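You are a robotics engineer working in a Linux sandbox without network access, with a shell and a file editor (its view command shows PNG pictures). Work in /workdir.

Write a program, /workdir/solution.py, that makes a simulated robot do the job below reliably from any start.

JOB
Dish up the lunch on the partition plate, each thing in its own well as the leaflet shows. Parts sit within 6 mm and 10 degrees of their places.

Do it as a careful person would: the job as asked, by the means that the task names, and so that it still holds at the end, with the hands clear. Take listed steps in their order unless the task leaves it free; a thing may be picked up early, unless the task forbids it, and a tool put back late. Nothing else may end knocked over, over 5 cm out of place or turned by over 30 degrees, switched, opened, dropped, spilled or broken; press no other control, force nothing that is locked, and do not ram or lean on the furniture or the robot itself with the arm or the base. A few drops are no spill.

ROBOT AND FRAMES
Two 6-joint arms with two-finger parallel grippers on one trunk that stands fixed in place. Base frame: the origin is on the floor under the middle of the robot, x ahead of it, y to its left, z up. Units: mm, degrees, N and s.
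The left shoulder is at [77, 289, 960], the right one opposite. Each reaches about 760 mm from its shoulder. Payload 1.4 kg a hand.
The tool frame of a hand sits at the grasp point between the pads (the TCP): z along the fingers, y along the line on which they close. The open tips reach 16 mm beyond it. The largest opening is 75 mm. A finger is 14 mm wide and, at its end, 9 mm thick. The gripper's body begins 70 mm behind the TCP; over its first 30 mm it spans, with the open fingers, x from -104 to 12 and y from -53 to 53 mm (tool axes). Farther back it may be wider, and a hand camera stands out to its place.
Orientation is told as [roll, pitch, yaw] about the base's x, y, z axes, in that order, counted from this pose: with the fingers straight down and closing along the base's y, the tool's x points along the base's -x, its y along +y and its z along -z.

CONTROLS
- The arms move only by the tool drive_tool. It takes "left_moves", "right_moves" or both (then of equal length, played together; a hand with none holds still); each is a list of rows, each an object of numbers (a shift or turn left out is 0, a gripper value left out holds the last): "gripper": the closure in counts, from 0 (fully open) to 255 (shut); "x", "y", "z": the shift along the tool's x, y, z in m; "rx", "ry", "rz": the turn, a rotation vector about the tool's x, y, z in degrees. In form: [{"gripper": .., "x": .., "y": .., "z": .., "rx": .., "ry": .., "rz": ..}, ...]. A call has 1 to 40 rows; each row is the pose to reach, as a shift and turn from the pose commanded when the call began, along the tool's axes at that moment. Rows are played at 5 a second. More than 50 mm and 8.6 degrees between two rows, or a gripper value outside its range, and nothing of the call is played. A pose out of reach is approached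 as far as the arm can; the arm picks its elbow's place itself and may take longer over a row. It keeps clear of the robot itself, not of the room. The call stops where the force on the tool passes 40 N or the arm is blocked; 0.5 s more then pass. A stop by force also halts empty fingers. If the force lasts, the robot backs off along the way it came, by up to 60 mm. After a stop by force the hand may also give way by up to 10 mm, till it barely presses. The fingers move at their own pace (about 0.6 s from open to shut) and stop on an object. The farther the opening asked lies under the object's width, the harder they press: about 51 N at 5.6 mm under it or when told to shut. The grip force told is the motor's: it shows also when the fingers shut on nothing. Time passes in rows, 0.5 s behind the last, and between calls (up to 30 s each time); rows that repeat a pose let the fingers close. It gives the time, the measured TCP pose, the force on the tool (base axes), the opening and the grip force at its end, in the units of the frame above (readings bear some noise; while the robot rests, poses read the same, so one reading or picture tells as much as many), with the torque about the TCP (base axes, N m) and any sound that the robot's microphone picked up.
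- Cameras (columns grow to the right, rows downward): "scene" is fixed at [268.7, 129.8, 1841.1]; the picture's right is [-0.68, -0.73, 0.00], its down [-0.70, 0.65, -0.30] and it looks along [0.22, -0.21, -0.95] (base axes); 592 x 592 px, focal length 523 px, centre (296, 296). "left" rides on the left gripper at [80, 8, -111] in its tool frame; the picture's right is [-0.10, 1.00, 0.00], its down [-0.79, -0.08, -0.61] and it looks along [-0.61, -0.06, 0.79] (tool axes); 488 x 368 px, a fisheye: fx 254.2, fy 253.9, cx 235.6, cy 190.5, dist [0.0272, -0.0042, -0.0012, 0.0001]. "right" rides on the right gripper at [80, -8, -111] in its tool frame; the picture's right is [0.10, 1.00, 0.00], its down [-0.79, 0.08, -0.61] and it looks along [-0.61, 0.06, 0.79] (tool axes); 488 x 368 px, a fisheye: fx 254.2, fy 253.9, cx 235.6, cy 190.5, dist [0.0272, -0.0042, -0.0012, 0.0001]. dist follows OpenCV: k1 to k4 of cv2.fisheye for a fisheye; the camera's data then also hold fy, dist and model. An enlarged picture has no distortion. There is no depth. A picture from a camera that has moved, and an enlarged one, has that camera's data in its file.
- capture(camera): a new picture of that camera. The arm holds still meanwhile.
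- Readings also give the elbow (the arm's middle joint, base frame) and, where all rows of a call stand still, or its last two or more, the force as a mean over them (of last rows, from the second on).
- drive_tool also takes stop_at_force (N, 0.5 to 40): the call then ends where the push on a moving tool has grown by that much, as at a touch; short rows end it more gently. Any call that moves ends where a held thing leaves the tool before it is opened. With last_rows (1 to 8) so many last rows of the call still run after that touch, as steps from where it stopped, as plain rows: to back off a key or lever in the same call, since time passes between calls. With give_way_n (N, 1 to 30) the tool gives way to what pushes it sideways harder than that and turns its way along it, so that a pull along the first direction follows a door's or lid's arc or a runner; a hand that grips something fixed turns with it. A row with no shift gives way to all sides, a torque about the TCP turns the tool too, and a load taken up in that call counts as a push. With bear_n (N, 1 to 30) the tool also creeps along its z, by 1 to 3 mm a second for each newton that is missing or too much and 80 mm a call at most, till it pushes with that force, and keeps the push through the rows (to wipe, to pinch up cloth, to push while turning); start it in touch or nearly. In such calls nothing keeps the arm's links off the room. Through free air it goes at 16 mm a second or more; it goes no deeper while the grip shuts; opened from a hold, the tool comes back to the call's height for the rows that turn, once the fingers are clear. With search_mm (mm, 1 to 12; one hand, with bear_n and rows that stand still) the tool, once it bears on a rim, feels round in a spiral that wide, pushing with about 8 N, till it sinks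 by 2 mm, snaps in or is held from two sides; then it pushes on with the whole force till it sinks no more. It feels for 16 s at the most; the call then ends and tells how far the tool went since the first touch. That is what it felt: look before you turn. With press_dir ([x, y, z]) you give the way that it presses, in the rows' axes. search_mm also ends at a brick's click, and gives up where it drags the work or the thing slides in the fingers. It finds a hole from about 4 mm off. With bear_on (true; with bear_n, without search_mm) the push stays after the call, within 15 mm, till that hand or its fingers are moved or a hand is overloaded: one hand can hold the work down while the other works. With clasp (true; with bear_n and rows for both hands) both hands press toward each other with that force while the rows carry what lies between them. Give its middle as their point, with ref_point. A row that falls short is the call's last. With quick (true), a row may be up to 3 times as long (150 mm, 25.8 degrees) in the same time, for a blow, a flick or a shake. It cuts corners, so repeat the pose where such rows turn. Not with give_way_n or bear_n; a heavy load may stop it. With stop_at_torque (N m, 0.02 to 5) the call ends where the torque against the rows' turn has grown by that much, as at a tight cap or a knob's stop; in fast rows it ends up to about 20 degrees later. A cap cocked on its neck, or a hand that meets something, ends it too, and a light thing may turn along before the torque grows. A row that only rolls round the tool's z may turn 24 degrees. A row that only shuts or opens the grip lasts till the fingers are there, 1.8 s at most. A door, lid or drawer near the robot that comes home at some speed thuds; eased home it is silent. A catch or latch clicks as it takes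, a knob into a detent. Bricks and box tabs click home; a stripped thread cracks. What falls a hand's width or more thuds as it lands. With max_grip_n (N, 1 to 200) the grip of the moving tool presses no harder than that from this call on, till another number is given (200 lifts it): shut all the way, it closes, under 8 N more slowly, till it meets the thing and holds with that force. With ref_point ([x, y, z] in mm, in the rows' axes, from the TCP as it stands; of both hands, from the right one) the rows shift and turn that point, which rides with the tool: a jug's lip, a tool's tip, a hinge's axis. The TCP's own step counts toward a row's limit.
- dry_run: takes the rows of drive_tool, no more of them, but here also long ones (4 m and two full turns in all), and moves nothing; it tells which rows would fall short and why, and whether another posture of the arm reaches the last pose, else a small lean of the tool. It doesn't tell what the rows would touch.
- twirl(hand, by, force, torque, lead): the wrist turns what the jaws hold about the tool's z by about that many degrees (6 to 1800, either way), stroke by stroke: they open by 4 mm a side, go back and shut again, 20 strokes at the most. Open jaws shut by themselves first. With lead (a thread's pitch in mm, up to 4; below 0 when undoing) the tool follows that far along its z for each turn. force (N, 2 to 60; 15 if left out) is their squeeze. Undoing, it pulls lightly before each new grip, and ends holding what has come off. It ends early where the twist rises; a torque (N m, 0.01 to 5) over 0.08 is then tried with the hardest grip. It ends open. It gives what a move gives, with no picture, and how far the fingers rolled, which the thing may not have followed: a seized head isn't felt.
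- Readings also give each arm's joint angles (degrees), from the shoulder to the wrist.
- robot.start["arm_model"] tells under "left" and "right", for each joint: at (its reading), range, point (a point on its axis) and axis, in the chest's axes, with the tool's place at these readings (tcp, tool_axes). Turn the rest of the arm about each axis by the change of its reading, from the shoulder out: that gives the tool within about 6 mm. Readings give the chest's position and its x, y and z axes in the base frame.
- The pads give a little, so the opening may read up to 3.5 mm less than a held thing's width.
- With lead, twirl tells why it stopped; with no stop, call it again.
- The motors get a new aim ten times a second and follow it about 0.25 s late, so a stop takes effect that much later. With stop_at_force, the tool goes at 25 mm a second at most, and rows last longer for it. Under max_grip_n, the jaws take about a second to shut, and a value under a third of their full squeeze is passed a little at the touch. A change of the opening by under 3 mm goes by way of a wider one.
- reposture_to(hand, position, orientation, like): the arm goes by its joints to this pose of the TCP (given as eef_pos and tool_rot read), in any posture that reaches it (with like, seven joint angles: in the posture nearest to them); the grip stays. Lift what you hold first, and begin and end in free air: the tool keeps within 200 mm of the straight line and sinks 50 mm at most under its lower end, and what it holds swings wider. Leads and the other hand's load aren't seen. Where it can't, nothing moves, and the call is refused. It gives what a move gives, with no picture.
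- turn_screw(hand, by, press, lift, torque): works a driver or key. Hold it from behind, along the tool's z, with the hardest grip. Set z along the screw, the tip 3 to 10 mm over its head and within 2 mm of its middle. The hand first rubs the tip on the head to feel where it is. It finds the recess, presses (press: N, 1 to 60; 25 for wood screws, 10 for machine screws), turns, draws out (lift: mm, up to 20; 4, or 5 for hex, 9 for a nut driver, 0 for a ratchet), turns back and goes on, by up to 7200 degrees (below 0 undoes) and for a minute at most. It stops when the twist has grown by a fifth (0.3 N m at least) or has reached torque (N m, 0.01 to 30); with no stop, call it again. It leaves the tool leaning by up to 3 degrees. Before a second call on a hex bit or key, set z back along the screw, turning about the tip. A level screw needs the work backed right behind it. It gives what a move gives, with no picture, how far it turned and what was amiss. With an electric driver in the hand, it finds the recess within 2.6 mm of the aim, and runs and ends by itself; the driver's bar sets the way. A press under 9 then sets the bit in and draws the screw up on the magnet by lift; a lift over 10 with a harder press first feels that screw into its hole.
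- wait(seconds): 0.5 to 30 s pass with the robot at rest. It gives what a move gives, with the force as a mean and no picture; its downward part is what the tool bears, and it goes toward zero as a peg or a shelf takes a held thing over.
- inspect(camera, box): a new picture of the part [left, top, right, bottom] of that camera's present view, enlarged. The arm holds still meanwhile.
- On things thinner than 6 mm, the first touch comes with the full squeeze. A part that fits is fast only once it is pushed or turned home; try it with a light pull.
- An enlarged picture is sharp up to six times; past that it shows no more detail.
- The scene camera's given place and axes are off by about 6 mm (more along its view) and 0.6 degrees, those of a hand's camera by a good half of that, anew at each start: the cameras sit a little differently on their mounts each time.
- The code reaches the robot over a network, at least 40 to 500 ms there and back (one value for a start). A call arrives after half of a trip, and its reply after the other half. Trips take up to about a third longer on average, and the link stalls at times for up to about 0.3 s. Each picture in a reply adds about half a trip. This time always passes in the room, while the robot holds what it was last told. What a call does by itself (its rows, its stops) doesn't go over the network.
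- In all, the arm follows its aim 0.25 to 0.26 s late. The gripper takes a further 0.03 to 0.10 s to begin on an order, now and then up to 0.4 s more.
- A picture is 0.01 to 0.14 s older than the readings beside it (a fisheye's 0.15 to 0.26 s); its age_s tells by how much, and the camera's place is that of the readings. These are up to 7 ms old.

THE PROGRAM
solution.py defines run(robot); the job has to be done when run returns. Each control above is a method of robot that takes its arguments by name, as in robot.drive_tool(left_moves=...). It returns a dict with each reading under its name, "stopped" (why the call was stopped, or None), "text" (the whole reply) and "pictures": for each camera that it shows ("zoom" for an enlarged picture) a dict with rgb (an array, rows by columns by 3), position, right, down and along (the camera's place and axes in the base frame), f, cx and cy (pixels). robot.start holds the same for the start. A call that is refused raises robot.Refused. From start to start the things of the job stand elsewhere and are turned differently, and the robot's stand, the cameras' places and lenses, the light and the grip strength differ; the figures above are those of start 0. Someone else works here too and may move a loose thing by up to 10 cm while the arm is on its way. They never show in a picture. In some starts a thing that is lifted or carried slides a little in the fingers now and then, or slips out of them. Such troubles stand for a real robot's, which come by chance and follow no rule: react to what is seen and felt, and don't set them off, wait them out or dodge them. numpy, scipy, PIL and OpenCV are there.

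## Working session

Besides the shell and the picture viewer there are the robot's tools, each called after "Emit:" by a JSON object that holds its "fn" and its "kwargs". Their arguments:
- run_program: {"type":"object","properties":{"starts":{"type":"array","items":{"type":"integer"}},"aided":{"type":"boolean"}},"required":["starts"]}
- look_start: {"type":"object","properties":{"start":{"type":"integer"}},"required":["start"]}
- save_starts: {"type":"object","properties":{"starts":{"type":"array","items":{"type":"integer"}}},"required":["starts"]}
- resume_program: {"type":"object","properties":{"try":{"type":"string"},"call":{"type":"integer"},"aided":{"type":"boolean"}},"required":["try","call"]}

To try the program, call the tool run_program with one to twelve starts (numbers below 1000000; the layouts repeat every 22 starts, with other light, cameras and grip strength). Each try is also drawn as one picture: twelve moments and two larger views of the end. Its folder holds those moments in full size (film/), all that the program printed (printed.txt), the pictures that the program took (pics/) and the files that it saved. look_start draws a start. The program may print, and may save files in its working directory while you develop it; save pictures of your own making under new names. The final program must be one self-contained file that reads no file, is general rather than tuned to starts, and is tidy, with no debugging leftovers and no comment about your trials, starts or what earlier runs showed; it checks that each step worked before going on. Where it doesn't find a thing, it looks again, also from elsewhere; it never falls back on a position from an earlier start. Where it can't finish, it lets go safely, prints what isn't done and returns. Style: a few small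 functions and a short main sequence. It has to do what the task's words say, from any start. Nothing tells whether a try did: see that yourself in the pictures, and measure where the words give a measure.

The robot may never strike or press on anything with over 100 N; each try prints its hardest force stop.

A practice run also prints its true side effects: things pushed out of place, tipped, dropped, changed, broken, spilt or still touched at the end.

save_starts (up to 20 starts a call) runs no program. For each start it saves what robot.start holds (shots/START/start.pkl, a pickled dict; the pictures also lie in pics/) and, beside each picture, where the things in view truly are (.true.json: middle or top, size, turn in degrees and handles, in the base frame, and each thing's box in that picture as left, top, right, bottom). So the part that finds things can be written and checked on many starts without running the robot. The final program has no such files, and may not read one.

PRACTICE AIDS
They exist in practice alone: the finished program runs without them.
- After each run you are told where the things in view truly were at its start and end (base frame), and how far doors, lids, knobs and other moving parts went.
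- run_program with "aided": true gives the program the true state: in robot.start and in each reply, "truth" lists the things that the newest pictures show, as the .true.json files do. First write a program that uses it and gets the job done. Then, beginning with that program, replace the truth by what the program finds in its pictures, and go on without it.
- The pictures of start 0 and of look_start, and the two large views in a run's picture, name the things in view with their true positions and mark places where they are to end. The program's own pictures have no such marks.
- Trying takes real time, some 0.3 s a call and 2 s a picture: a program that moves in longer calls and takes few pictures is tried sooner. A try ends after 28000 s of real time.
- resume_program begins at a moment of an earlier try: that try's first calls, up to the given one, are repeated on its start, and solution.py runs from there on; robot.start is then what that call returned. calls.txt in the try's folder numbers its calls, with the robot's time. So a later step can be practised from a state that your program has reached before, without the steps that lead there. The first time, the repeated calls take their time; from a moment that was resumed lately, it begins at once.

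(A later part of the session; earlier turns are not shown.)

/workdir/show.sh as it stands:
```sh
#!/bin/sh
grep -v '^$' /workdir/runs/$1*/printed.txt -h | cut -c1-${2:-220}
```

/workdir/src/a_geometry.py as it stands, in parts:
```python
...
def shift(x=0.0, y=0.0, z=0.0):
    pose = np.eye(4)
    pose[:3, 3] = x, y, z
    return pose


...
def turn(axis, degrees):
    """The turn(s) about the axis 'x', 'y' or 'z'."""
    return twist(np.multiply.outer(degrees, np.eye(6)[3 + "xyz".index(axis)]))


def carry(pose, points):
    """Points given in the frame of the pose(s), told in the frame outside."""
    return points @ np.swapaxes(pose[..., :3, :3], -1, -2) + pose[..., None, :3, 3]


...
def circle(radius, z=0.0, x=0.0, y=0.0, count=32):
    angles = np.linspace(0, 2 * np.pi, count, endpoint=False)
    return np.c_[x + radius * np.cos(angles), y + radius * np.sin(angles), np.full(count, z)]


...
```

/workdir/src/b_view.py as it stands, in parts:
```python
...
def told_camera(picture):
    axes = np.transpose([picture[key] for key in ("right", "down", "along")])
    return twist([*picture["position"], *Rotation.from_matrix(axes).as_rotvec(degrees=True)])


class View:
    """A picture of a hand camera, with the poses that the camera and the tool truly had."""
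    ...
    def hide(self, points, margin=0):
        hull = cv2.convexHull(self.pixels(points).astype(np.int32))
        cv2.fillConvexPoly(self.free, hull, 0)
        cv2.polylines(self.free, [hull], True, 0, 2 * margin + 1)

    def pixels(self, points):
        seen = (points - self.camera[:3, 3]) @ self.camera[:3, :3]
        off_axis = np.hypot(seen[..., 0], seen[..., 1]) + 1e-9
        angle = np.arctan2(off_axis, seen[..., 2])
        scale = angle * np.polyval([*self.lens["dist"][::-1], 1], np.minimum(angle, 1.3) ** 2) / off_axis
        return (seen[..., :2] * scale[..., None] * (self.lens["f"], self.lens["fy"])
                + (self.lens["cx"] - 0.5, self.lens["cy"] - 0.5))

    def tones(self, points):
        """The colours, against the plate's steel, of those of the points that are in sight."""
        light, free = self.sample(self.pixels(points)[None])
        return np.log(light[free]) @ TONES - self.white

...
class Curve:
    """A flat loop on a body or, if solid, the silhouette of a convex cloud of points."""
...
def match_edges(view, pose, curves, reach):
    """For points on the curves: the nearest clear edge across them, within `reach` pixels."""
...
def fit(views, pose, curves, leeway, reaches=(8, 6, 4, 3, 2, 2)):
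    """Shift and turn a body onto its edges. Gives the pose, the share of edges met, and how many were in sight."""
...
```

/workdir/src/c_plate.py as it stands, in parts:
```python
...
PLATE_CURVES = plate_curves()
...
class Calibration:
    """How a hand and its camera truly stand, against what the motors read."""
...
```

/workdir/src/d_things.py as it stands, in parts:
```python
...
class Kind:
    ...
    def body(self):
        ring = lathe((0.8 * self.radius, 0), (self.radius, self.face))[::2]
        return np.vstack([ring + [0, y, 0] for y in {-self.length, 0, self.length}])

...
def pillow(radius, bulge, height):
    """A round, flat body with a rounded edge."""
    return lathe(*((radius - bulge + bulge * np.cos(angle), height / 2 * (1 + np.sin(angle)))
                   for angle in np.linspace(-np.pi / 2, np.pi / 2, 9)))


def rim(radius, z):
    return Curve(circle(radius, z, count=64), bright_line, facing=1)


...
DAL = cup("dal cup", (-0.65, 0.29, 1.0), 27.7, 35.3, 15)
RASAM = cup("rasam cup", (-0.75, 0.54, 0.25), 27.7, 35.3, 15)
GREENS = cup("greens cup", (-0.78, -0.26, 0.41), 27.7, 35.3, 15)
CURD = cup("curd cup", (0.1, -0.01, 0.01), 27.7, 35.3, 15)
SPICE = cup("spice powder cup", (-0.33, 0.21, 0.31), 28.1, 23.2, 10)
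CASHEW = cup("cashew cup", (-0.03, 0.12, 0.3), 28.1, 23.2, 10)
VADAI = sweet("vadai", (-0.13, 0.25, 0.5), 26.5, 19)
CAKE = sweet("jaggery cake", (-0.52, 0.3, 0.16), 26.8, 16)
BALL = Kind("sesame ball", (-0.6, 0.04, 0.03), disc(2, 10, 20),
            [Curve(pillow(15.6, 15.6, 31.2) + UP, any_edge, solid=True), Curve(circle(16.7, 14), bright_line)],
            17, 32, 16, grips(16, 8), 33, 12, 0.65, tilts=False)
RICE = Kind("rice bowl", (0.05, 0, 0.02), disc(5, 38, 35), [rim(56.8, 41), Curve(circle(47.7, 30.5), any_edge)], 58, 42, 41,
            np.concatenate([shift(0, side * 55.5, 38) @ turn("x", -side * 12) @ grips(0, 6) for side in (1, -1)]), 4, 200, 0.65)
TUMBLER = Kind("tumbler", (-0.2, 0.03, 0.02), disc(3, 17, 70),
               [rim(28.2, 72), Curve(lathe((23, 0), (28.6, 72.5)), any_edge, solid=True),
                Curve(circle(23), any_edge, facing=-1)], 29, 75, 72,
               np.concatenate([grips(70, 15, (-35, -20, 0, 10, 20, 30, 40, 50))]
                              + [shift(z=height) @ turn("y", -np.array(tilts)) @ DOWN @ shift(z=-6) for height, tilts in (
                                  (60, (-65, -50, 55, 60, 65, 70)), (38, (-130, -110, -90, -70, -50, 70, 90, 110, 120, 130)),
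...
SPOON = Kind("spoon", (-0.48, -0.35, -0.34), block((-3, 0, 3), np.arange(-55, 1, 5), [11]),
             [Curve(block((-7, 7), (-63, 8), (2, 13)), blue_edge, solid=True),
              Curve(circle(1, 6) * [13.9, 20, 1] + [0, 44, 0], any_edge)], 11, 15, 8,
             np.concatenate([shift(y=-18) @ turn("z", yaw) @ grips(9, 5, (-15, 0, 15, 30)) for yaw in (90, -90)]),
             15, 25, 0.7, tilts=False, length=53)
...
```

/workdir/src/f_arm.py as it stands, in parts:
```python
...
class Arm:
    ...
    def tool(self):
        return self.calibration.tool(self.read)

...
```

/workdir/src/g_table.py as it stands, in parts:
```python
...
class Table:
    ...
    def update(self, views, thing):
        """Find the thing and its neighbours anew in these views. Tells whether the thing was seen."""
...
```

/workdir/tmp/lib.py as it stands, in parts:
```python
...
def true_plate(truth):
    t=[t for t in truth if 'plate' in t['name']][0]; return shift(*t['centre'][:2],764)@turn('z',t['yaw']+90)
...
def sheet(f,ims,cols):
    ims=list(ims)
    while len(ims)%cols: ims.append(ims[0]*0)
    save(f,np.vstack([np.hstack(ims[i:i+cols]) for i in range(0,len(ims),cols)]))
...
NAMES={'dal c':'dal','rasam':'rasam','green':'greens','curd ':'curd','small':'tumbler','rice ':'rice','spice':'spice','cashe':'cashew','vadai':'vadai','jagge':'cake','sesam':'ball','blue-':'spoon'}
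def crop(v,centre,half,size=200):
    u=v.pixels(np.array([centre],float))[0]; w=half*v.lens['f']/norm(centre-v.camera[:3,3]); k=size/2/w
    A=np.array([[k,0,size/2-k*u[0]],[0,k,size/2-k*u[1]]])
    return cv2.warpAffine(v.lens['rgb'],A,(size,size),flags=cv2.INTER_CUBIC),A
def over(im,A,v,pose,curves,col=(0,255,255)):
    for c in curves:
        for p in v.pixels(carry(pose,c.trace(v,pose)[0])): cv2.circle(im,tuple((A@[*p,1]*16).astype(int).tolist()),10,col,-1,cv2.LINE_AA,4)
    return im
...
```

```bash
cd /workdir; ./show.sh 012 200 | head -230
```

```text
[63 119s] sweep
[63 119s] plate [392.6  16.9 764.    0.    0.   -0.4] [('left', 12, array([-0.5, -0.7, -0.1, -1.6,  1. , -1.3])), ('right', 12, array([ 0.2, -1. ,  0.2, -1. , -1.7, -2.4]))]
    dal cup [385.2 388.1 770.3] tilt 0 err [0.1 1.1 1.3] true tilt 0
    rasam cup [243.2 278.  769.1] tilt 0 err [0.8 1.  0.1] true tilt 0
    greens cup [392.6 303.8 770.2] tilt 0 err [0.1 0.9 1.2] true tilt 0
    curd cup [290.8 422.4 768.7] tilt 0 err [ 1.5  2.7 -0.3] true tilt 0
    tumbler [ 447.7 -188.   783. ] tilt 10 err [-100.4 -433.9   -4. ] true tilt 0
    rice bowl [562.3 380.3 770.5] tilt 0 err [-0.7  0.5 -0.5] true tilt 0
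    spice powder cup [ 483.4 -235.6  763. ] tilt 0 err [-2.5 -1.9  0. ] true tilt 0
    cashew cup None
    vadai [ 464.5 -330.   756. ] tilt 0 err [ 0.3 -2.5 -3. ] true tilt 0
    jaggery cake [ 251.  -392.8  754. ] tilt 10 err [ 2.2 -3.8 -4. ] true tilt 0
    vadai [ 319.4 -220.5  756.9] tilt 0 err [-1.6 -3.  -2.1] true tilt 0
    jaggery cake [ 345.5 -395.   756.8] tilt 10 err [ 0.8 -2.3 -1.2] true tilt 0
    spoon [ 564.2 -257.9  754.1] tilt 0 err [-1.5 -0.7 -2.9] true tilt 0
    sesame ball [ 318.1 -308.2  763. ] tilt 0 err [-1.2 -2.6 -3. ] true tilt 0
    sesame ball [ 400.4 -246.8  762. ] tilt 0 err [-1.4 -1.7 -4. ] true tilt 0
[75 159s] located dal cup [385.1 389.6 772.8] tilt 0 err [-0.   2.5  3.8] true tilt 0 off 
[75 159s]   plan left [385.  390.3 790.6] [ -0. -20. -80.] well
[89 179s]   hold 55.9 [ 3.5  0.1 16.1] [383.2 389.7 795.5] tilt 1 err [0.1 2.7 2.5] true tilt 0
[92 193s]   hold 55.9 [ 3.4  0.1 16.3] [493.3 162.3 821.5] tilt 0 err [0.7 0.1 1.5] true tilt 0
[95 195s]   hold 55.9 [ 3.3  0.3 16.5] [492.2 159.6 786.5] tilt 0 err [-0.2  0.2  2.4] true tilt 0
[103 210s] located dal cup [489.3 160.8 778.2] tilt 4 err [-1.2  0.1  4.2] true tilt 0 off [-2.6 -0.9  6.6]
[103 210s]   plan left [490.3 160.7 795.7] [ 0.3 -5.8 -0.1] well
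[114 224s]   hold 55.9 [ 1.8  0.5 17.4] [488.2 161.7 799.6] tilt 3 err [-1.4 -0.1  3.6] true tilt 1
[117 230s]   hold 55.9 [ 1.3 -0.9 17.1] [488.8 162.5 821.7] tilt 2 err [-0.9  0.8  3.7] true tilt 2
[119 233s]   hold 55.9 [ 0.7 -0.8 17.9] [492.3 158.9 786.9] tilt 1 err [-0.5  1.2  3. ] true tilt 2
[128 249s] located dal cup [491.4 160.4 778.1] tilt 4 err [-1.4 -0.1  4. ] true tilt 0 off [-0.7 -1.1  6.3]
[128 249s]   plan left [492.3 160.3 795.5] [ 0.3 -5.9 -0.1] well
[139 263s]   hold 56.1 [ 0.4  0.3 19.1] [494.2 162.4 798.7] tilt 2 err [-0.6  0.9  2.6] true tilt 0
[143 272s]   hold 56.1 [-0.3 -0.4 18.5] [488.9 161.5 821.8] tilt 2 err [1.  1.1 3.7] true tilt 2
[146 275s]   hold 56.1 [-0.1 -0.8 18.4] [491.  160.7 787. ] tilt 1 err [-0.2  2.   3.5] true tilt 1
[155 292s] located dal cup [491.2 161.  778. ] tilt 4 err [-1.7 -0.1  3.8] true tilt 0 off [-1.  -1.1  6.2]
[155 292s]   plan left [491.9 160.5 795.5] [ -0.1  -6.2 -39.5] well
[164 303s]   hold 54.9 [ 1.7 -0.  18. ] [491.4 161.2 799.9] tilt 3 err [-1.7  0.2  2.7] true tilt 0
[167 310s]   hold 54.9 [ 0.6 -0.1 18. ] [488.9 161.7 821.5] tilt 1 err [0.7 1.7 4.3] true tilt 2
[170 312s]   hold 54.9 [ 0.3 -0.5 18.6] [492.  160.5 787.7] tilt 1 err [-0.6  0.8  2.9] true tilt 1
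[179 330s] located dal cup [491.3 161.  778.3] tilt 5 err [-1.7  0.   4.2] true tilt 0 off [-1.  -1.   6.5]
[179 330s]   plan left [492.4 160.8 795.7] [ -0.1  -5.4 -10.1] well
[188 342s]   hold 55.0 [ 0.5  0.7 16. ] [491.2 161.7 800.3] tilt 4 err [-2.8 -0.1  4.2] true tilt 0
[190 346s]   hold 55.0 [-0.3  0.5 16.8] [491.6 161.2 821.2] tilt 1 err [-1.6  1.4  3.1] true tilt 3
[192 348s]   hold 55.0 [-0.9  0.3 17.4] [493.5 159.6 787. ] tilt 0 err [-2.5  1.   2.6] true tilt 3
[201 363s] located dal cup [491. 161. 779.] tilt 5 err [-1.9  0.   4.6] true tilt 0 off [-1.2 -1.   6.9]
[201 363s]   plan left [492.1 160.9 796.4] [ 0.3 -5.4 -0.1] well
[212 377s]   hold 55.5 [ 1.2  0.3 20.2] [491.3 161.8 796.5] tilt 3 err [-1.7 -0.1  3. ] true tilt 0
[216 387s]   hold 55.5 [ 0.  -0.5 20. ] [487.9 162.4 822.4] tilt 2 err [0.8 2.6 2.9] true tilt 2
[219 390s]   hold 55.5 [-0.3 -0.6 20.5] [492.4 161.9 787.8] tilt 1 err [0.1 0.6 3.1] true tilt 1
[227 408s] located dal cup [490.9 161.2 778.3] tilt 4 err [-2.4  0.1  4.3] true tilt 0 off [-1.7 -0.9  6.6]
[227 408s]   plan left [491.7 161.2 795.8] [ -0.2  -6.1 -10. ] well
[238 422s]   hold 55.5 [ 0.8  0.3 16. ] [491.9 161.8 800.4] tilt 3 err [-2.5 -1.3  3.3] true tilt 0
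[240 426s]   hold 55.5 [ 0.1 -0.1 16.6] [491.3 161.3 821. ] tilt 1 err [-1.2 -0.6  2.9] true tilt 2
[242 429s]   hold 55.5 [-0.5 -0.6 16.9] [491.6 160.2 786.7] tilt 1 err [-1.6  1.3  2.7] true tilt 2
[251 445s] located dal cup [491.6 161.9 778.4] tilt 5 err [-2.5  0.5  4.4] true tilt 0 off [-0.9 -0.5  6.7]
[251 445s]   plan left [492.7 161.8 795.8] [ -0.3  -5.5 -10. ] well
[262 458s]   hold 55.2 [ 1.8  0.6 16.8] [490.2 164.3 800.2] tilt 3 err [-2.1 -0.1  4.1] true tilt 0
[264 463s]   hold 55.2 [ 1.2 -0.5 16.7] [489.3 162.6 821. ] tilt 2 err [-2.   0.2  4. ] true tilt 2
[266 466s]   hold 55.2 [ 0.7 -0.6 17.3] [492.9 158.7 789. ] tilt 1 err [-1.2  1.2  3.8] true tilt 3
[274 481s] located rasam cup [241.6 278.1 774.6] tilt 5 err [-0.4  0.7  4.8] true tilt 0 off 
[274 481s]   plan left [243.2 278.  791.2] [ 0.4  5.4 -0. ] well
[283 493s]   hold 55.6 [-1.5  0.2 16.6] [244.5 278.2 797.1] tilt 3 err [-0.6  0.9  4.2] true tilt 0
[287 505s]   hold 55.6 [-1.4  0.2 14.6] [488.3  88.6 822.9] tilt 1 err [1.7 2.4 6.2] true tilt 3
[290 508s]   hold 55.6 [-1.3  0.3 14.4] [491.9  89.7 786.1] tilt 0 err [1.5 2.2 5.9] true tilt 2
[299 527s] located rasam cup [489.2  89.6 777.3] tilt 3 err [-1.7 -0.3  3.8] true tilt 0 off [-3.  -0.3  6.1]
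[299 527s]   plan left [489.8  90.3 795. ] [ -2.8 -18.7 -69.1] well
[312 539s]   hold 55.5 [ 2.9 -0.1 16.3] [486.9  92.9 798.8] tilt 2 err [-1.1  2.   4.2] true tilt 0
[315 542s]   hold 55.5 [ 2.3  0.2 17. ] [489.6  89.1 820.9] tilt 0 err [-0.5  1.3  3.4] true tilt 1
[318 545s]   hold 55.5 [ 1.7  0.2 17.6] [490.9  88.9 785.8] tilt 1 err [0.7 2.4 3.7] true tilt 1
[327 563s] located rasam cup [490.8  88.3 777.4] tilt 3 err [-2.   0.6  3.8] true tilt 0 off [-1.4 -1.4  6.2]
[327 563s]   plan left [491.2  88.7 795.2] [ -1.9 -18.1 -69. ] well
[339 575s]   hold 55.0 [ 3.5 -0.4 16.3] [491.5  89.9 799.4] tilt 2 err [-1.5  2.2  3.8] true tilt 0
[342 578s]   hold 55.0 [ 3.1 -0.2 16.8] [489.5  89.7 820.8] tilt 1 err [-0.7  3.   3.1] true tilt 1
[344 580s]   hold 55.0 [ 2.8 -0.4 17.2] [491.7  90.5 786.7] tilt 0 err [-0.5  2.3  4.2] true tilt 2
[353 598s] located rasam cup [490.6  88.9 778.4] tilt 3 err [-2.1 -0.3  4.6] true tilt 0 off [-1.5 -1.3  6.9]
[353 598s]   plan left [491.1  89.1 796.1] [ -1.8 -17.4 -69. ] well
[365 610s]   hold 55.7 [ 4.8 -0.2 16.5] [489.8  90.3 800.4] tilt 2 err [-1.   1.1  4.6] true tilt 0
[368 613s]   hold 55.7 [ 4.1 -0.1 17.3] [489.3  89.7 820.5] tilt 1 err [-0.7  1.6  3.6] true tilt 2
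[371 616s]   hold 55.7 [ 3.3 -0.2 18.3] [491.3  88.9 786.8] tilt 1 err [-0.   2.3  3.2] true tilt 2
[380 634s] located rasam cup [490.6  88.7 777.7] tilt 3 err [-2.  -0.1  4.2] true tilt 0 off [-1.4 -1.1  6.5]
[380 634s]   plan left [491.3  89.2 795.5] [ -2.9 -18.3 -69.1] well
[393 646s]   hold 55.6 [ 4.9  0.1 17.4] [492.2  90.  797. ] tilt 2 err [-0.6  1.3  3.4] true tilt 0
[396 649s]   hold 55.6 [ 4.5  0.2 17.8] [489.8  90.5 824. ] tilt 0 err [-1.2  0.8  2.5] true tilt 2
[399 652s]   hold 55.6 [ 4.1  0.4 18.4] [490.6  88.6 781.9] tilt 0 err [ 0.4 -0.1  3.3] true tilt 1
[408 669s] located rasam cup [491.9  87.5 775.6] tilt 0 err [-0.8 -0.5  2.7] true tilt 0 off [-0.1 -1.5  5. ]
[408 669s]   plan left [491.9  87.5 792.2] [  -0.   -0. -130.] well
[419 682s]   hold 55.9 [ 1.4 -0.1 14.4] [489.8  90.9 799.8] tilt 1 err [-0.1  0.9  3.8] true tilt 0
[422 684s]   hold 55.9 [ 1.7  0.  14. ] [490.   89.2 821.6] tilt 1 err [ 0.  -0.7  3.6] true tilt 1
[425 687s]   hold 55.9 [ 1.9 -0.  13.8] [491.3  89.8 787.1] tilt 0 err [0.5 0.8 4. ] true tilt 1
[434 706s] located rasam cup [490.   89.5 778.3] tilt 3 err [-2.8  0.5  4.6] true tilt 0 off [-2.1 -0.5  7. ]
[434 706s]   plan left [490.5  89.9 796. ] [ -2.1 -17.9 -68.9] well
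[446 718s]   hold 55.1 [ 4.   0.1 17. ] [490.1  91.2 800. ] tilt 2 err [-1.8  2.3  4.4] true tilt 0
[448 721s]   hold 55.1 [ 3.6 -0.  17.6] [489.6  90.4 820.9] tilt 1 err [-0.6  2.5  3.2] true tilt 1
[451 723s]   hold 55.1 [ 2.8  0.2 18.6] [492.2  88.3 784.9] tilt 1 err [-0.7  1.8  4.5] true tilt 1
[459 741s] located rasam cup [490.7  88.4 777.6] tilt 2 err [-1.5  0.4  4. ] true tilt 0 off [-1.8 -1.6  6.3]
[459 741s]   plan left [491.1  88.8 795.3] [ -1.8 -18.2 -69.1] well
[470 752s]   hold 54.9 [ 4.  -0.3 17.6] [491.2  88.4 800.8] tilt 2 err [-2.1  0.4  4.3] true tilt 0
[473 756s]   hold 54.9 [ 3.3 -0.3 18.2] [490.1  89.1 821.3] tilt 1 err [-0.3  2.2  2.6] true tilt 1
[476 758s]   hold 54.9 [ 2.8 -0.2 18.8] [493.1  89.6 786.6] tilt 0 err [-0.7  1.3  3.4] true tilt 2
[484 776s] located greens cup [391.3 304.3 774.5] tilt 6 err [-1.7 -0.4  4.9] true tilt 0 off 
[484 776s]   plan left [392.3 304.3 792.2] [ -0.2 -14.2   0.1] well
[495 790s]   hold 55.3 [ 3.1  0.9 16.2] [389.6 305.2 797.9] tilt 2 err [-3.7 -0.5  4.3] true tilt 0
[497 797s]   hold 55.3 [ 2.2  0.5 17. ] [489.6  16.9 820.1] tilt 1 err [-3.6  0.   4.5] true tilt 2
[499 799s]   hold 55.3 [ 1.7  0.1 17.8] [490.8  13.8 785.8] tilt 1 err [-1.4  2.5  4.4] true tilt 2
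[508 815s] located greens cup [489.5  16.5 778.1] tilt 2 err [-2.5  1.5  4.2] true tilt 0 off [-1.9 -0.5  6.6]
[508 815s]   plan left [489.7  17.  795.8] [ -1.3 -22.9 -69.2] well
[521 827s]   hold 54.7 [ 5.5  0.  15.7] [488.6  20.1 798.4] tilt 2 err [-0.6  4.1  3.5] true tilt 0
[524 830s]   hold 54.7 [ 5.2  0.3 16.3] [490.6  18.2 822.5] tilt 0 err [0.3 4.2 2.6] true tilt 1
[527 832s]   hold 54.7 [ 4.8 -0.2 16.4] [488.7  18.5 786.6] tilt 1 err [-1.1  2.3  3.9] true tilt 1
[536 850s] located greens cup [489.5  16.5 778. ] tilt 2 err [-2.4  1.4  4.4] true tilt 0 off [-1.8 -0.6  6.7]
[536 850s]   plan left [489.9  17.1 795.7] [ -2.1 -23.6 -69.5] well
[548 862s]   hold 55.7 [ 5.8  0.1 15.6] [489.2  17.4 800. ] tilt 2 err [-1.9  2.3  3.4] true tilt 0
[551 864s]   hold 55.7 [ 5.4  0.4 16.4] [488.7  17.3 821.9] tilt 0 err [0.6 4.3 2.3] true tilt 1
[554 866s]   hold 55.7 [ 5.  -0.2 16.5] [491.1  18.3 786.7] tilt 1 err [-0.6  2.2  2.7] true tilt 1
[563 884s] located greens cup [489.8  17.6 778.6] tilt 3 err [-2.5  2.   4.7] true tilt 0 off [-1.8 -0.   7. ]
[563 884s]   plan left [490.1  18.  796.3] [ -1.6 -22.7 -69. ] well
[576 896s]   hold 55.0 [ 4.5  0.2 16.1] [489.6  19.6 803.3] tilt 2 err [-2.9  4.   4.3] true tilt 0
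[579 898s]   hold 55.0 [ 4.2  0.5 16.7] [487.9  19.  821.8] tilt 0 err [-0.7  5.4  2.8] true tilt 2
[582 901s]   hold 55.0 [ 3.5 -0.1 17.3] [492.8  16.9 786.7] tilt 1 err [-0.7  4.   4. ] true tilt 2
[591 918s] located greens cup [490.1  15.9 777.3] tilt 2 err [-2.   1.   3.7] true tilt 0 off [-1.4 -1.   6. ]
[591 918s]   plan left [490.1  16.5 795. ] [ -0.8 -23.6 -69.5] well
[603 929s]   hold 54.9 [ 5.3 -0.4 17.5] [490.3  17.6 797. ] tilt 2 err [-0.9  2.7  3.4] true tilt 0
[605 931s]   hold 54.9 [ 5.3 -0.2 17.8] [489.4  16.9 821.4] tilt 0 err [0.  4.  2.8] true tilt 1
[608 934s]   hold 54.9 [ 4.8 -0.7 17.9] [491.4  19.  786.9] tilt 1 err [-1.8  1.8  2.9] true tilt 1
[617 951s] located greens cup [489.9  16.8 778.3] tilt 3 err [-2.1  1.   4.6] true tilt 0 off [-1.4 -0.   6.9]
[617 951s]   plan left [490.3  17.4 796. ] [ -2.4 -22.9 -59.1] well
[628 963s]   hold 54.5 [ 6.3  0.2 15.6] [489.5  19.5 800. ] tilt 3 err [-2.6  3.7  4.2] true tilt 0
[631 967s]   hold 54.5 [ 6.   0.6 16.3] [488.   17.1 821. ] tilt 0 err [-0.3  6.2  4.2] true tilt 2
[634 969s]   hold 54.5 [ 5.8  0.1 16.2] [492.   17.3 789.4] tilt 1 err [-0.7  4.4  4.2] true tilt 2
[643 987s] located greens cup [489.4  16.6 777.9] tilt 2 err [-1.7  1.5  4.1] true tilt 0 off [-2.1 -0.5  6.4]
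[643 987s]   plan left [489.6  16.9 795.6] [ -1.1 -22.9 -69.3] well
[656 1000s]   hold 55.6 [ 5.8 -0.2 16.3] [489.1  19.2 798. ] tilt 2 err [-1.2  4.1  4.2] true tilt 0
      !! 657 /put ['stopped in row 8 (left hand): the held thing left the tool; the commanded pose is now the measured one']
greens cup: stopped in row 8 (left hand): the held thing left the tool; the commanded pose is now the measured one
[663 1016s] located greens cup [488.8  17.9 778.6] tilt 3 err [-2.3  1.7  4.6] true tilt 0 off [-2.7  0.7  6.9]
[663 1016s]   plan left [489.2  18.3 796.3] [ -1.6 -22.6 -69. ] well
[676 1029s]   hold 54.6 [ 5.2 -0.  15.3] [488.5  20.8 801.4] tilt 2 err [-1.8  4.6  4.3] true tilt 0
[679 1032s]   hold 54.6 [ 4.9  0.4 16. ] [488.6  18.  822.5] tilt 0 err [-0.8  5.9  3.4] true tilt 2
[682 1034s]   hold 54.6 [ 4.3 -0.2 16.3] [492.3  17.5 785.4] tilt 1 err [-1.1  4.6  4.5] true tilt 2
[692 1055s] located curd cup [288.5 421.6 774. ] tilt 4 err [-1.3  0.1  4.1] true tilt 0 off 
curd cup: no grip has room and is in reach
[698 1067s] located curd cup [288.1 421.8 774.2] tilt 5 err [-1.7  0.3  4.3] true tilt 0 off 
curd cup: no grip has room and is in reach
[704 1079s] located curd cup [288.  421.6 774.2] tilt 5 err [-1.8  0.2  4.3] true tilt 0 off 
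curd cup: no grip has room and is in reach
[710 1092s] located curd cup [288.1 421.8 773.8] tilt 5 err [-1.8  0.3  3.8] true tilt 0 off 
curd cup: no grip has room and is in reach
[716 1104s] located curd cup [287.9 421.9 773.9] tilt 5 err [-1.9  0.4  3.9] true tilt 0 off 
curd cup: no grip has room and is in reach
[722 1116s] located curd cup [287.9 421.8 774.4] tilt 5 err [-1.9  0.3  4.4] true tilt 0 off 
curd cup: no grip has room and is in reach
[728 1128s] located curd cup [287.9 421.9 774.2] tilt 6 err [-1.9  0.4  4.3] true tilt 0 off 
curd cup: no grip has room and is in reach
[734 1141s] located curd cup [287.8 421.9 774.4] tilt 6 err [-2.   0.4  4.4] true tilt 0 off 
curd cup: no grip has room and is in reach
[790 1259s] sweep
[830 1339s] sweep
[870 1424s] sweep
tumbler: it is not to be found
      !! 903 /locate ["left hand out of reach, approached as far as the arm can: row 28 (row 28: the arm would meet the robot's body; short by 5.0 mm and 0.0 degrees)"]
[929 1550s] sweep
[970 1640s] sweep
[1010 1730s] sweep
tumbler: it is not to be found
[1041 1822s] located tumbler [545.  247.  791.8] tilt 2 err [-3.9 -0.8  5. ] true tilt 0 off 
[1041 1822s]   plan left [546.3 247.3 824.3] [  0.2 -47.6  19.5] well
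[1052 1838s]   hold 56.8 [22.3 -0.1 22. ] [545.7 246.2 812.5] tilt 1 err [-1.3 -1.6  2.7] true tilt 0
[1054 1846s]   hold 56.8 [22.3  1.  22.1] [ 491.4 -125.2  846.6] tilt 2 err [-3.6 -1.3  2.6] true tilt 1
[1054 1846s] plate refit failed
tumbler: the plate is not where it was
[1068 1886s] located tumbler [ 490.6 -126.8  792.9] tilt 0 err [-0.  -0.2  2.4] true tilt 0 off [0.7 0.7 3.9]
[1074 1904s] located rice bowl [562.2 380.9 771.3] tilt 0 err [1.3 0.8 3.9] true tilt 0 off 
[1074 1904s]   plan left [512.3 352.1 798.1] [ 12.   0. -60.] well
[1085 1915s]   hold 0.7 [-3.5 46.3 42.4] [551.1 371.4 786. ] tilt 7 err [2.3 0.2 5.6] true tilt 7
      !! 1086 /put ['stopped in row 16 (left hand): the held thing left the tool; the commanded pose is now the measured one']
rice bowl: stopped in row 16 (left hand): the held thing left the tool; the commanded pose is now the measured one
[1099 1949s] located rice bowl [505.9 309.3 771.9] tilt 0 err [2.5 3.  3.9] true tilt 0 off 
[1099 1949s]   plan left [448.4 309.3 798.7] [ 12.  -0. -90.] well
[1112 1967s]   hold 2.5 [ 0.7 46.9 41.5] [489.3 309.5 787.8] tilt 7 err [2.8 1.  4.8] true tilt 7
[1115 1975s]   hold 2.5 [ 0.5 47.1 42.3] [375.3  13.9 819. ] tilt 2 err [-0.  -0.2  3.1] true tilt 2
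[1117 1978s]   hold 2.5 [ 0.4 47.1 42.4] [378.   15.6 788.8] tilt 1 err [ 0.1 -0.8  1.9] true tilt 1
[1126 1992s] located rice bowl [380.7  18.1 777.1] tilt 0 err [-0.2 -0.6  1.1] true tilt 0 off [0.3 0.4 3.1]
[1131 2010s] located spice powder cup [ 484.  -235.4  765.4] tilt 3 err [-1.5 -2.   1.1] true tilt 0 off 
[1131 2010s]   plan right [ 482.5 -236.   782.2] [  0.4 -16.8  20. ] well
[1142 2023s]   hold 56.3 [ 2.4 -0.6 15.6] [ 481.6 -235.2  789.4] tilt 2 err [-3.  -3.   2.1] true tilt 0
[1144 2028s]   hold 56.3 [ 2.1 -0.  16. ] [ 416.4 -118.7  818.3] tilt 0 err [-3.3  0.9  3.1] true tilt 1
[1146 2031s]   hold 56.3 [ 1.9  0.1 15.6] [ 416.9 -116.9  781.9] tilt 1 err [-1.4  1.9  5.1] true tilt 1
[1154 2046s] located spice powder cup [ 417.2 -119.3  770.8] tilt 4 err [-0.9 -0.7  3.5] true tilt 0 off [ 0.7 -0.7  5.8]
[1154 2046s]   plan right [ 415.6 -118.6  787.6] [ -1.3 -16.7  -9.5] well
[1165 2058s]   hold 57.0 [ 3.5  0.6 15.9] [ 414.9 -114.4  794. ] tilt 2 err [-3.2  3.1  4.7] true tilt 0
      !! 1166 /put ['stopped in row 7 (right hand): the held thing left the tool; the commanded pose is now the measured one']
spice powder cup: stopped in row 7 (right hand): the held thing left the tool; the commanded pose is now the measured one
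[1171 2073s] located spice powder cup [ 414.9 -118.1  772. ] tilt 5 err [-1.1 -0.6  4.3] true tilt 0 off [-1.5  0.3  6.6]
[1171 2073s]   plan right [ 413.5 -117.   788.8] [ -3.2 -16.7  -9.5] well
[1180 2083s]   hold 56.6 [ 2.7  0.7 15.9] [ 412.8 -114.4  794.5] tilt 2 err [-3.3  2.   4.8] true tilt 0
[1182 2085s]   hold 56.6 [ 2.   0.9 16.8] [ 416.4 -117.   820.7] tilt 0 err [-2.8  2.1  4. ] true tilt 2
[1184 2088s]   hold 56.6 [ 1.8  1.1 17.1] [ 417.4 -118.5  781.9] tilt 0 err [-2.6  0.9  4.7] true tilt 2
[1192 2103s] located spice powder cup [ 418.3 -120.   768.6] tilt 0 err [-0.1 -0.1  1.7] true tilt 0 off [ 1.5 -1.1  4.1]
[1218 2143s] sweep
[1244 2183s] sweep
[1270 2224s] sweep
[1274 2235s] located cashew cup [ 476.9 -434.6  758.5] tilt 14 err [-0.7 -3.1 -2.9] true tilt 16 off 
[1274 2235s]   plan right [ 477.2 -437.5  774.7] [ -1.    4.3 -89.8] well
[1283 2247s]   hold 56.5 [ 2.9 -0.7 15.7] [ 476.1 -432.7  781.4] tilt 14 err [-0.6 -1.4 -3. ] true tilt 16
[1286 2257s]   hold 56.5 [ 3.4  1.2 15.1] [ 339.9 -116.8  818.5] tilt 4 err [0.4 1.  2.4] true tilt 3
[1288 2259s]   hold 56.5 [ 3.8  1.1 14.7] [ 342.3 -115.6  784.3] tilt 1 err [-1.5  2.7  2.2] true tilt 2
[1296 2274s] located cashew cup [ 340.8 -119.7  771.9] tilt 5 err [-1.3 -0.8  4.2] true tilt 0 off [-0.8 -1.9  6.6]
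[1296 2274s]   plan right [ 341.  -119.7  788.3] [-0.1 -5.3 10.2] well
[1307 2286s]   hold 55.3 [ 1.   0.3 15.7] [ 339.1 -118.6  796.8] tilt 2 err [-3.   1.1  5.1] true tilt 0
[1309 2288s]   hold 55.3 [ 0.5  1.  16.1] [ 342.7 -117.6  817.3] tilt 1 err [-1.5  1.   3.7] true tilt 2
[1311 2290s]   hold 55.4 [ 0.4 -0.1 18.1] [ 343.9 -117.3  782.2] tilt 5 err [-3.4  2.6  3.5] true tilt 8
[1319 2305s] located cashew cup [ 341.5 -119.2  771.7] tilt 4 err [-1.9 -0.6  4. ] true tilt 0 off [-0.4 -1.6  6.4]
[1319 2305s]   plan right [ 341.5 -119.2  788.2] [-0.2 -5.7  0.1] well
[1330 2316s]   hold 55.3 [ 1.4  0.6 16.1] [ 339.1 -117.2  795.5] tilt 2 err [-3.3  2.3  4.8] true tilt 0
[1332 2317s]   hold 55.3 [ 1.1  1.  16.1] [ 341.2 -117.1  817.8] tilt 1 err [-3.2  2.3  5. ] true tilt 2
[1334 2320s]   hold 55.1 [ 1.1  1.8 16. ] [ 341.1 -116.   783.8] tilt 5 err [-3.1  1.3  5.7] true tilt 3
[1342 2335s] located cashew cup [ 341.5 -118.7  771.9] tilt 4 err [-1.8 -0.1  4. ] true tilt 0 off [-0.3 -1.1  6.4]
[1342 2335s]   plan right [ 341.5 -118.7  788.3] [-0.  -5.7 10.1] well
[1352 2346s]   hold 56.9 [ 0.4  0.1 13.3] [ 338.4 -116.9  796.8] tilt 2 err [-3.9  0.6  4.8] true tilt 0
[1354 2348s]   hold 56.9 [-0.3 -0.7 12.6] [ 341.2 -118.1  820.2] tilt 3 err [-3.1  0.3  6.3] true tilt 2
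[1356 2350s]   hold 56.9 [-0.3  0.2 14.5] [ 343.7 -115.4  784.4] tilt 2 err [-2.8 -0.9  3.2] true tilt 1
[1364 2364s] located cashew cup [ 341.6 -119.2  771.4] tilt 4 err [-1.7 -0.3  3.9] true tilt 0 off [-0.2 -1.3  6.3]
[1364 2364s]   plan right [ 341.6 -119.1  787.9] [-0.3 -5.9 10.2] well
[1373 2374s]   hold 55.9 [ 0.7  1.  15.2] [ 339.  -118.1  796.1] tilt 3 err [-3.4  1.7  4.6] true tilt 0
[1375 2376s]   hold 55.9 [-0.   0.5 15.1] [ 342.4 -118.1  819.8] tilt 2 err [-2.1  0.6  5.3] true tilt 2
[1377 2378s]   hold 55.9 [-0.   0.6 16.7] [ 342.6 -117.4  784.4] tilt 2 err [-1.4 -0.6  2. ] true tilt 1
[1385 2392s] located cashew cup [ 341.3 -119.2  771.5] tilt 4 err [-2.1 -0.3  4.1] true tilt 0 off [-0.6 -1.4  6.4]
[1385 2392s]   plan right [ 341.3 -119.1  788. ] [-0.1 -5.6 10.2] well
[1395 2403s]   hold 56.7 [ 0.8  0.2 15.3] [ 339.2 -118.9  794.9] tilt 2 err [-3.3  0.9  5.4] true tilt 0
[1397 2405s]   hold 56.7 [ 0.2  1.  15.5] [ 343.3 -117.   815.4] tilt 2 err [-3.3  1.7  5. ] true tilt 2
[1399 2407s]   hold 56.7 [-0.2  1.2 15.2] [ 340.1 -115.6  786.9] tilt 2 err [-3.3  2.   3.9] true tilt 2
[1407 2421s] located cashew cup [ 341.8 -119.1  771.5] tilt 4 err [-1.9 -0.1  3.9] true tilt 0 off [-0.4 -1.1  6.3]
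```

```bash
cd /workdir; ./show.sh 012 200 | tail -n +231 | grep -v '  hold' | cut -c1-150 | head -70; cat >> tmp/lib.py <<'E'
KN={'dal':DAL,'rasam':RASAM,'greens':GREENS,'curd':CURD,'tumbler':TUMBLER,'rice':RICE,'spice':SPICE,'cashew':CASHEW,'vadai':VADAI,'cake':CAKE,'ball':BALL,'spoon':SPOON}
BYNAME={k.name:k for k in KN.values()}
def load(run):
    D=pickle.load(open(glob.glob(f'/workdir/runs/{run}*/log.pkl')[0],'rb')); D['C']={}
    for h,c in D['cal'].items(): D['C'][h]=Calibration.__new__(Calibration); D['C'][h].__dict__.update(c)
    D['caps']=[e for e in D['log'] if 'pic' in e]
    return D
def vw(D,e):
    c=D['C'][e['hand']]; return View(e['pic'],told_camera(e['pic'])@inv(c.told_mount),e['opening'],c,D['white'][e['hand']])
def truths(e,key): return [t for t in e['truth'] if NAMES.get(t['name'][:5])==key]
E
```

```text
[1407 2421s]   plan right [ 341.7 -119.1  787.9] [ 0.1 -6.2 10.1] well
[1430 2452s] located cashew cup [ 341.3 -119.   771.4] tilt 4 err [-1.9  0.   3.7] true tilt 0 off [-0.5 -1.   6.1]
[1430 2452s]   plan right [ 341.3 -118.8  787.9] [-0.4 -5.7  0.1] well
[1453 2481s] located vadai [ 463.2 -330.5  758.3] tilt 0 err [-2.6 -3.7 -1.2] true tilt 0 off 
[1453 2481s]   plan right [ 461.3 -335.7  768.6] [  0. -35.  70.] well
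      !! 1465 /put ['stopped in row 8 (right hand): the held thing left the tool; the commanded pose is now the measured one']
vadai: stopped in row 8 (right hand): the held thing left the tool; the commanded pose is now the measured one
[1469 2511s] located vadai [ 461.1 -328.8  760.1] tilt 0 err [-2.7 -2.   0.6] true tilt 0 off 
[1469 2511s]   plan right [ 459.2 -334.   769.6] [  0. -35.  70.] well
[1494 2567s] located vadai [418.5 153.7 764.3] tilt 0 err [0.1 0.2 1.1] true tilt 0 off [-0.3  2.2  2.6]
[1499 2580s] located jaggery cake [ 246.5 -392.3  762.3] tilt 0 err [-1.  -3.3  3.8] true tilt 0 off 
[1499 2580s]   plan right [ 246.5 -389.   773.8] [  0. -25. -90.] well
[1525 2633s] located jaggery cake [344.8 154.2 765.1] tilt 0 err [-1.1  0.5  2.8] true tilt 0 off [1.4 2.5 4.8]
[1530 2647s] located vadai [ 321.  -218.9  761.7] tilt 0 err [ 0.3 -0.8  2.5] true tilt 0 off 
[1530 2647s]   plan left [ 319.1 -213.7  771.2] [ -0. -35. -70.] well
[1557 2698s] located vadai [420.3 153.4 785.8] tilt 0 err [-1.5  1.6  3. ] true tilt 0 off [1.1 1.6 4.5]
[1562 2710s] located jaggery cake [ 342.8 -395.4  763.1] tilt 0 err [-2.3 -2.7  4. ] true tilt 0 off 
[1562 2710s]   plan right [ 341.1 -398.3  774.7] [ -0. -25.  60.] well
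jaggery cake: it is not where it was
[1569 2729s] located jaggery cake [ 342.7 -396.   763.5] tilt 0 err [-2.4 -3.3  4.3] true tilt 0 off 
[1569 2729s]   plan right [ 341.6 -399.1  775.1] [  0. -25.  70.] well
jaggery cake: it is not where it was
[1576 2749s] located jaggery cake [ 342.9 -395.7  762.5] tilt 0 err [-2.2 -3.   3.3] true tilt 0 off 
[1576 2749s]   plan right [ 341.8 -398.8  774. ] [  0. -25.  70.] well
jaggery cake: it is not where it was
[1583 2769s] located jaggery cake [ 342.8 -395.4  762.5] tilt 0 err [-2.3 -2.7  3.4] true tilt 0 off 
[1583 2769s]   plan right [ 341.7 -398.5  774.1] [  0. -25.  70.] well
jaggery cake: it is not where it was
[1590 2789s] located jaggery cake [ 342.9 -395.6  763.3] tilt 0 err [-2.2 -2.9  4.1] true tilt 0 off 
[1590 2789s]   plan right [ 341.7 -398.8  774.9] [  0. -25.  70.] well
jaggery cake: it is not where it was
[1597 2809s] located jaggery cake [ 342.8 -395.6  763. ] tilt 0 err [-2.3 -2.9  3.8] true tilt 0 off 
[1597 2809s]   plan right [ 341.6 -398.7  774.5] [  0. -25.  70.] well
jaggery cake: it is not where it was
[1604 2828s] located jaggery cake [ 343.  -395.3  762.1] tilt 0 err [-2.1 -2.6  3. ] true tilt 0 off 
[1604 2828s]   plan right [ 341.3 -398.2  773.7] [ -0. -25.  60.] well
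jaggery cake: it is not where it was
[1611 2847s] located jaggery cake [ 342.8 -395.6  762.7] tilt 0 err [-2.3 -2.9  3.5] true tilt 0 off 
[1611 2847s]   plan right [ 341.6 -398.7  774.2] [ -0. -25.  70.] well
jaggery cake: it is not where it was
[1618 2867s] located spoon [ 564.6 -259.4  756. ] tilt 1 err [-1.4 -2.2 -1.5] true tilt 0 off 
[1618 2867s]   plan right [ 566.5 -277.6  769.7] [-5.  -1.3 99.1] well
[1634 2899s] plate refit failed
[1642 2910s] located spoon [279.5  20.6 762.7] tilt 0 err [-0.9  1.  -1.6] true tilt 0 off [-1.9  1.  -0.1]
[1646 2919s] located sesame ball [ 400.8 -247.6  766.2] tilt 0 err [-1.9 -4.4 -1.9] true tilt 0 off 
[1646 2919s]   plan right [ 397.  -250.8  775.1] [ -0. -30.  40.] well
      !! 1656 /put ['stopped in row 8 (right hand): the held thing left the tool; the commanded pose is now the measured one']
sesame ball: stopped in row 8 (right hand): the held thing left the tool; the commanded pose is now the measured one
[1661 2945s] located sesame ball [ 394.1 -250.6  770.8] tilt 0 err [-3.6 -4.4  2.7] true tilt 0 off 
[1661 2945s]   plan right [ 390.9 -254.4  779.6] [  0. -30.  50.] well
sesame ball: it is not where it was
[1668 2961s] located sesame ball [ 395.1 -249.2  768.5] tilt 0 err [-2.6 -3.   0.4] true tilt 0 off 
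[1668 2961s]   plan right [ 391.3 -252.4  777.4] [ -0. -30.  40.] well
[1694 3011s] located sesame ball [280.2 153.2 769.8] tilt 0 err [-0.1  0.6 -0.8] true tilt 0 off [-2.1  1.6  1.2]
[1709 3058s] located sesame ball [ 656.4 -151.   761. ] tilt 0 err [336.9 155.7  -4.7] true tilt 0 off 
sesame ball: no grip has room and is in reach
[1713 3074s] located sesame ball [ 649.4 -151.7  769.5] tilt 0 err [329.9 155.    3.8] true tilt 0 off 
sesame ball: no grip has room and is in reach
[1717 3090s] located sesame ball [ 651.4 -151.   766.7] tilt 0 err [332.  155.7   0.9] true tilt 0 off 
sesame ball: no grip has room and is in reach
[1721 3106s] located sesame ball [ 650.9 -151.4  766.5] tilt 0 err [331.4 155.3   0.8] true tilt 0 off 
sesame ball: no grip has room and is in reach
[1725 3122s] located sesame ball [ 650.1 -151.8  769.1] tilt 0 err [330.7 154.9   3.3] true tilt 0 off 
sesame ball: no grip has room and is in reach
[1729 3137s] located sesame ball [ 651.2 -150.9  767.3] tilt 0 err [331.7 155.8   1.6] true tilt 0 off 
sesame ball: no grip has room and is in reach
[1733 3153s] located sesame ball [ 649.9 -151.3  766.1] tilt 0 err [330.4 155.4   0.3] true tilt 0 off 
sesame ball: no grip has room and is in reach
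[1737 3169s] located sesame ball [ 650.6 -150.7  767.3] tilt 0 err [331.2 156.    1.6] true tilt 0 off 
sesame ball: no grip has room and is in reach
```

```bash
cd /workdir; cat > tmp/t26.py <<'E'
exec(open('tmp/lib.py').read())
D=load('012'); C=D['caps']; P0=[e for e in C if e['call']>64][0]['plate']; W=P0@inv(true_plate(C[0]['truth']))
ims=[]
def tile(call,key,half=45):
    for e in [e for e in C if e['call']<=call][-2:]:
        v=vw(D,e); T=truths(e,key); c=min((carry(W,np.array([t['centre']]))[0] for t in T),key=lambda c:norm(c-v.tool[:3,3])); im,A=crop(v,c,half,330)
        k=KN[key]; p=shift(*c)@shift(z=-k.height/2); over(im,A,v,p,[Curve(c_.points[::2],None,c_.solid) if not c_.solid else c_ for c_ in k.curves]); ims.append(im)
tile(75,'dal'); tile(103,'dal'); tile(692,'curd'); tile(1041,'tumbler',55); tile(1131,'spice'); tile(1074,'rice',75)
sheet('tmp/a.png',ims,4)
E
python3 tmp/t26.py
```

```text
(no output)
```

View /workdir/tmp/a.png

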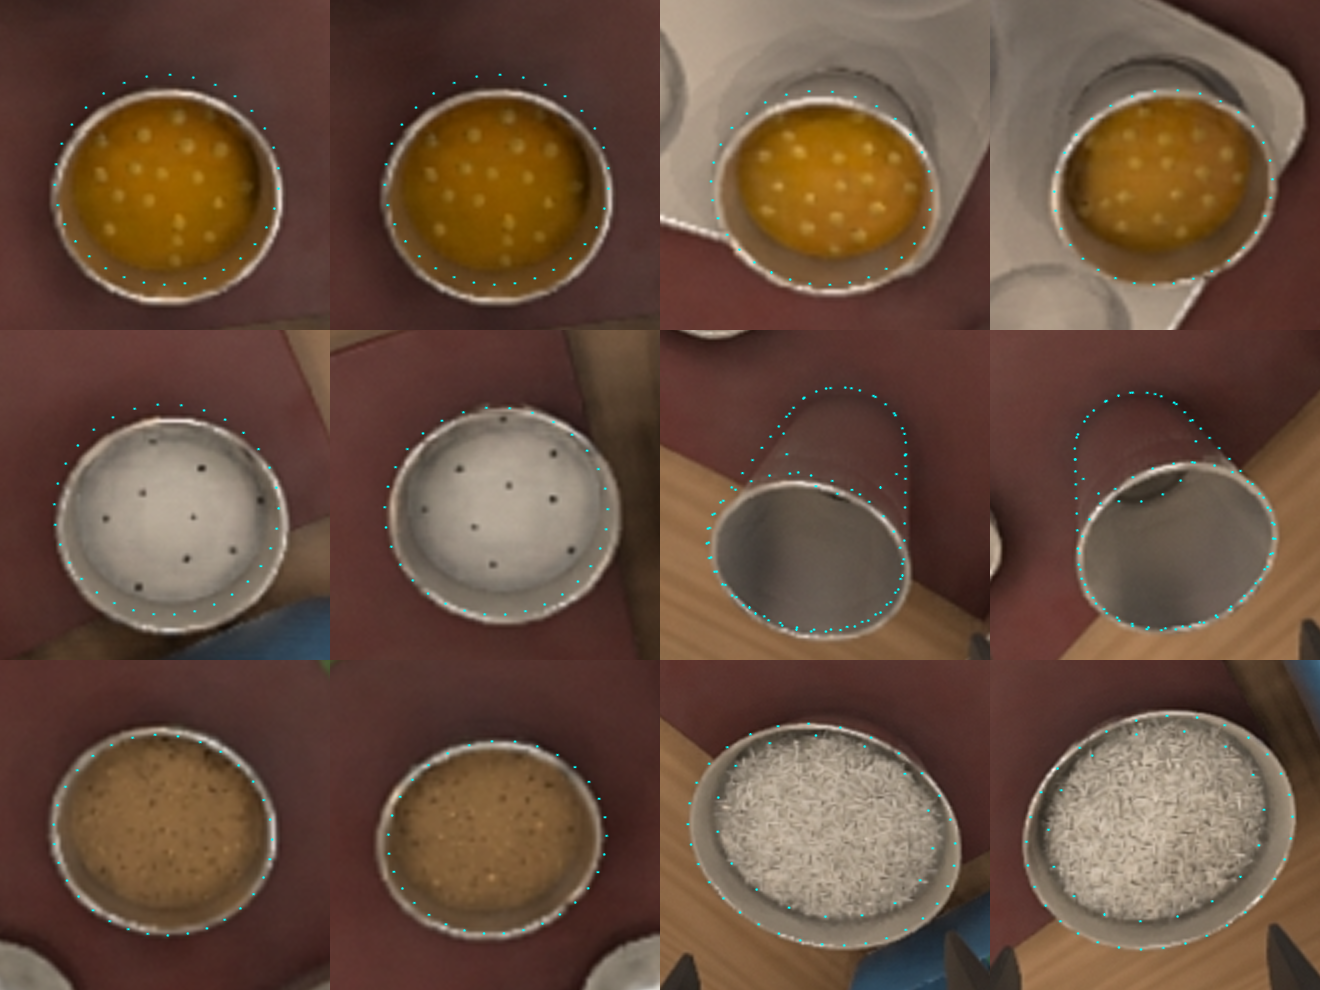

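```bash
cd /workdir; cat > tmp/t27.py <<'E'
exec(open('tmp/lib.py').read())
# shape fit against truth in plate-referenced views
D=load(sys.argv[1]); data={k:[] for k in KN}
for e in D['caps'][::1]:
    if e['plate'] is None or e['call']<64: continue
    v=vw(D,e); m=copy(v); m.free=v.free.copy()
    for n,p,_ in e['things']:
        if p is not None and norm(p[:3,3]-v.camera[:3,3])<450: m.hide(carry(p,BYNAME[n].body()),2)
    p,q,n=fit([m],e['plate'],PLATE_CURVES,[20,20,20,5,5,5])
    if q<.6 or n<150: continue
    W=p@inv(true_plate(e['truth']))
    for t in e['truth']:
        k=NAMES.get(t['name'][:5])
        if k and t['tilt']<=1:
            c=carry(W,np.array([t['centre']]))[0]
            if norm(c-v.camera[:3,3])<290 and norm(c[:2]-p[:2,3])<290:
                pose=W@shift(*t['centre'])@turn('z',t['yaw']+90)@shift(z=-t['size'][2]/2)
                if len(v.tones(carry(pose,circle(KN[k].radius,KN[k].face))))>20: data[k].append((v,pose))
def shape(k,x):
    if k in('vadai','cake'): return [Curve(pillow(x[0],x[2],x[1])+[0,0,x[3]],any_edge,solid=True)]
    if k=='ball': return [Curve(pillow(x[0],x[0],2*x[0])+[0,0,x[1]-x[0]],any_edge,solid=True)]
    return [rim(*x)]
X={'dal':[27.7,37],'rasam':[27.7,37],'greens':[27.7,37],'curd':[27.7,37],'tumbler':[28.2,74],'rice':[56.8,41],'spice':[28,25],'cashew':[28,25],'vadai':[26.5,19,11,0],'cake':[26.8,16,11,0],'ball':[15.6,16.6]}
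for k,x in X.items():
    L=data[k][::max(1,len(data[k])//40)]; x=np.array(x,float)
    if len(L)<3: print(k,len(L)); continue
    for it in range(5):
        A=[];b=[];w=[]
        for v,pose in L:
            pts,ac,off,cl=match_edges(v,pose,shape(k,x),3)
            if not len(pts): continue
            base=shape(k,x)[0].points; idx=norm(pts[:,None]-base,axis=2).argmin(1); J=[]
            for i in range(len(x)):
                d=shape(k,x+np.eye(len(x))[i]*.01)[0].points-base; J.append(((v.pixels(carry(pose,pts+d[idx]))-v.pixels(carry(pose,pts)))*ac).sum(1)*100)
            A.append(np.array(J).T); b.append(off[:,0]); w.append(cl[:,0])
        A,b,w=np.vstack(A),np.concatenate(b),np.concatenate(w); w=w/(1+(b/1.5)**2)
        x=x+np.linalg.solve(A.T*w@A+np.eye(len(x))*3,A.T*w@b)
    print(k,len(data[k]),x,'rms',np.sqrt(np.average(b**2,weights=w)).round(2))
E
OMP_NUM_THREADS=1 python3 tmp/t27.py 012
```

```text
dal 103 [27.49 37.82] rms 0.63
rasam 93 [27.53 37.66] rms 0.44
greens 60 [27.61 37.41] rms 0.47
curd 0
tumbler 33 [27.99 75.55] rms 0.43
rice 20 [56.83 41.33] rms 0.34
spice 41 [28.06 25.15] rms 0.56
cashew 17 [28.24 24.47] rms 0.5
vadai 46 [26.66 19.54 11.47  0.23] rms 0.5
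cake 1
ball 43 [15.74 16.95] rms 0.85
```

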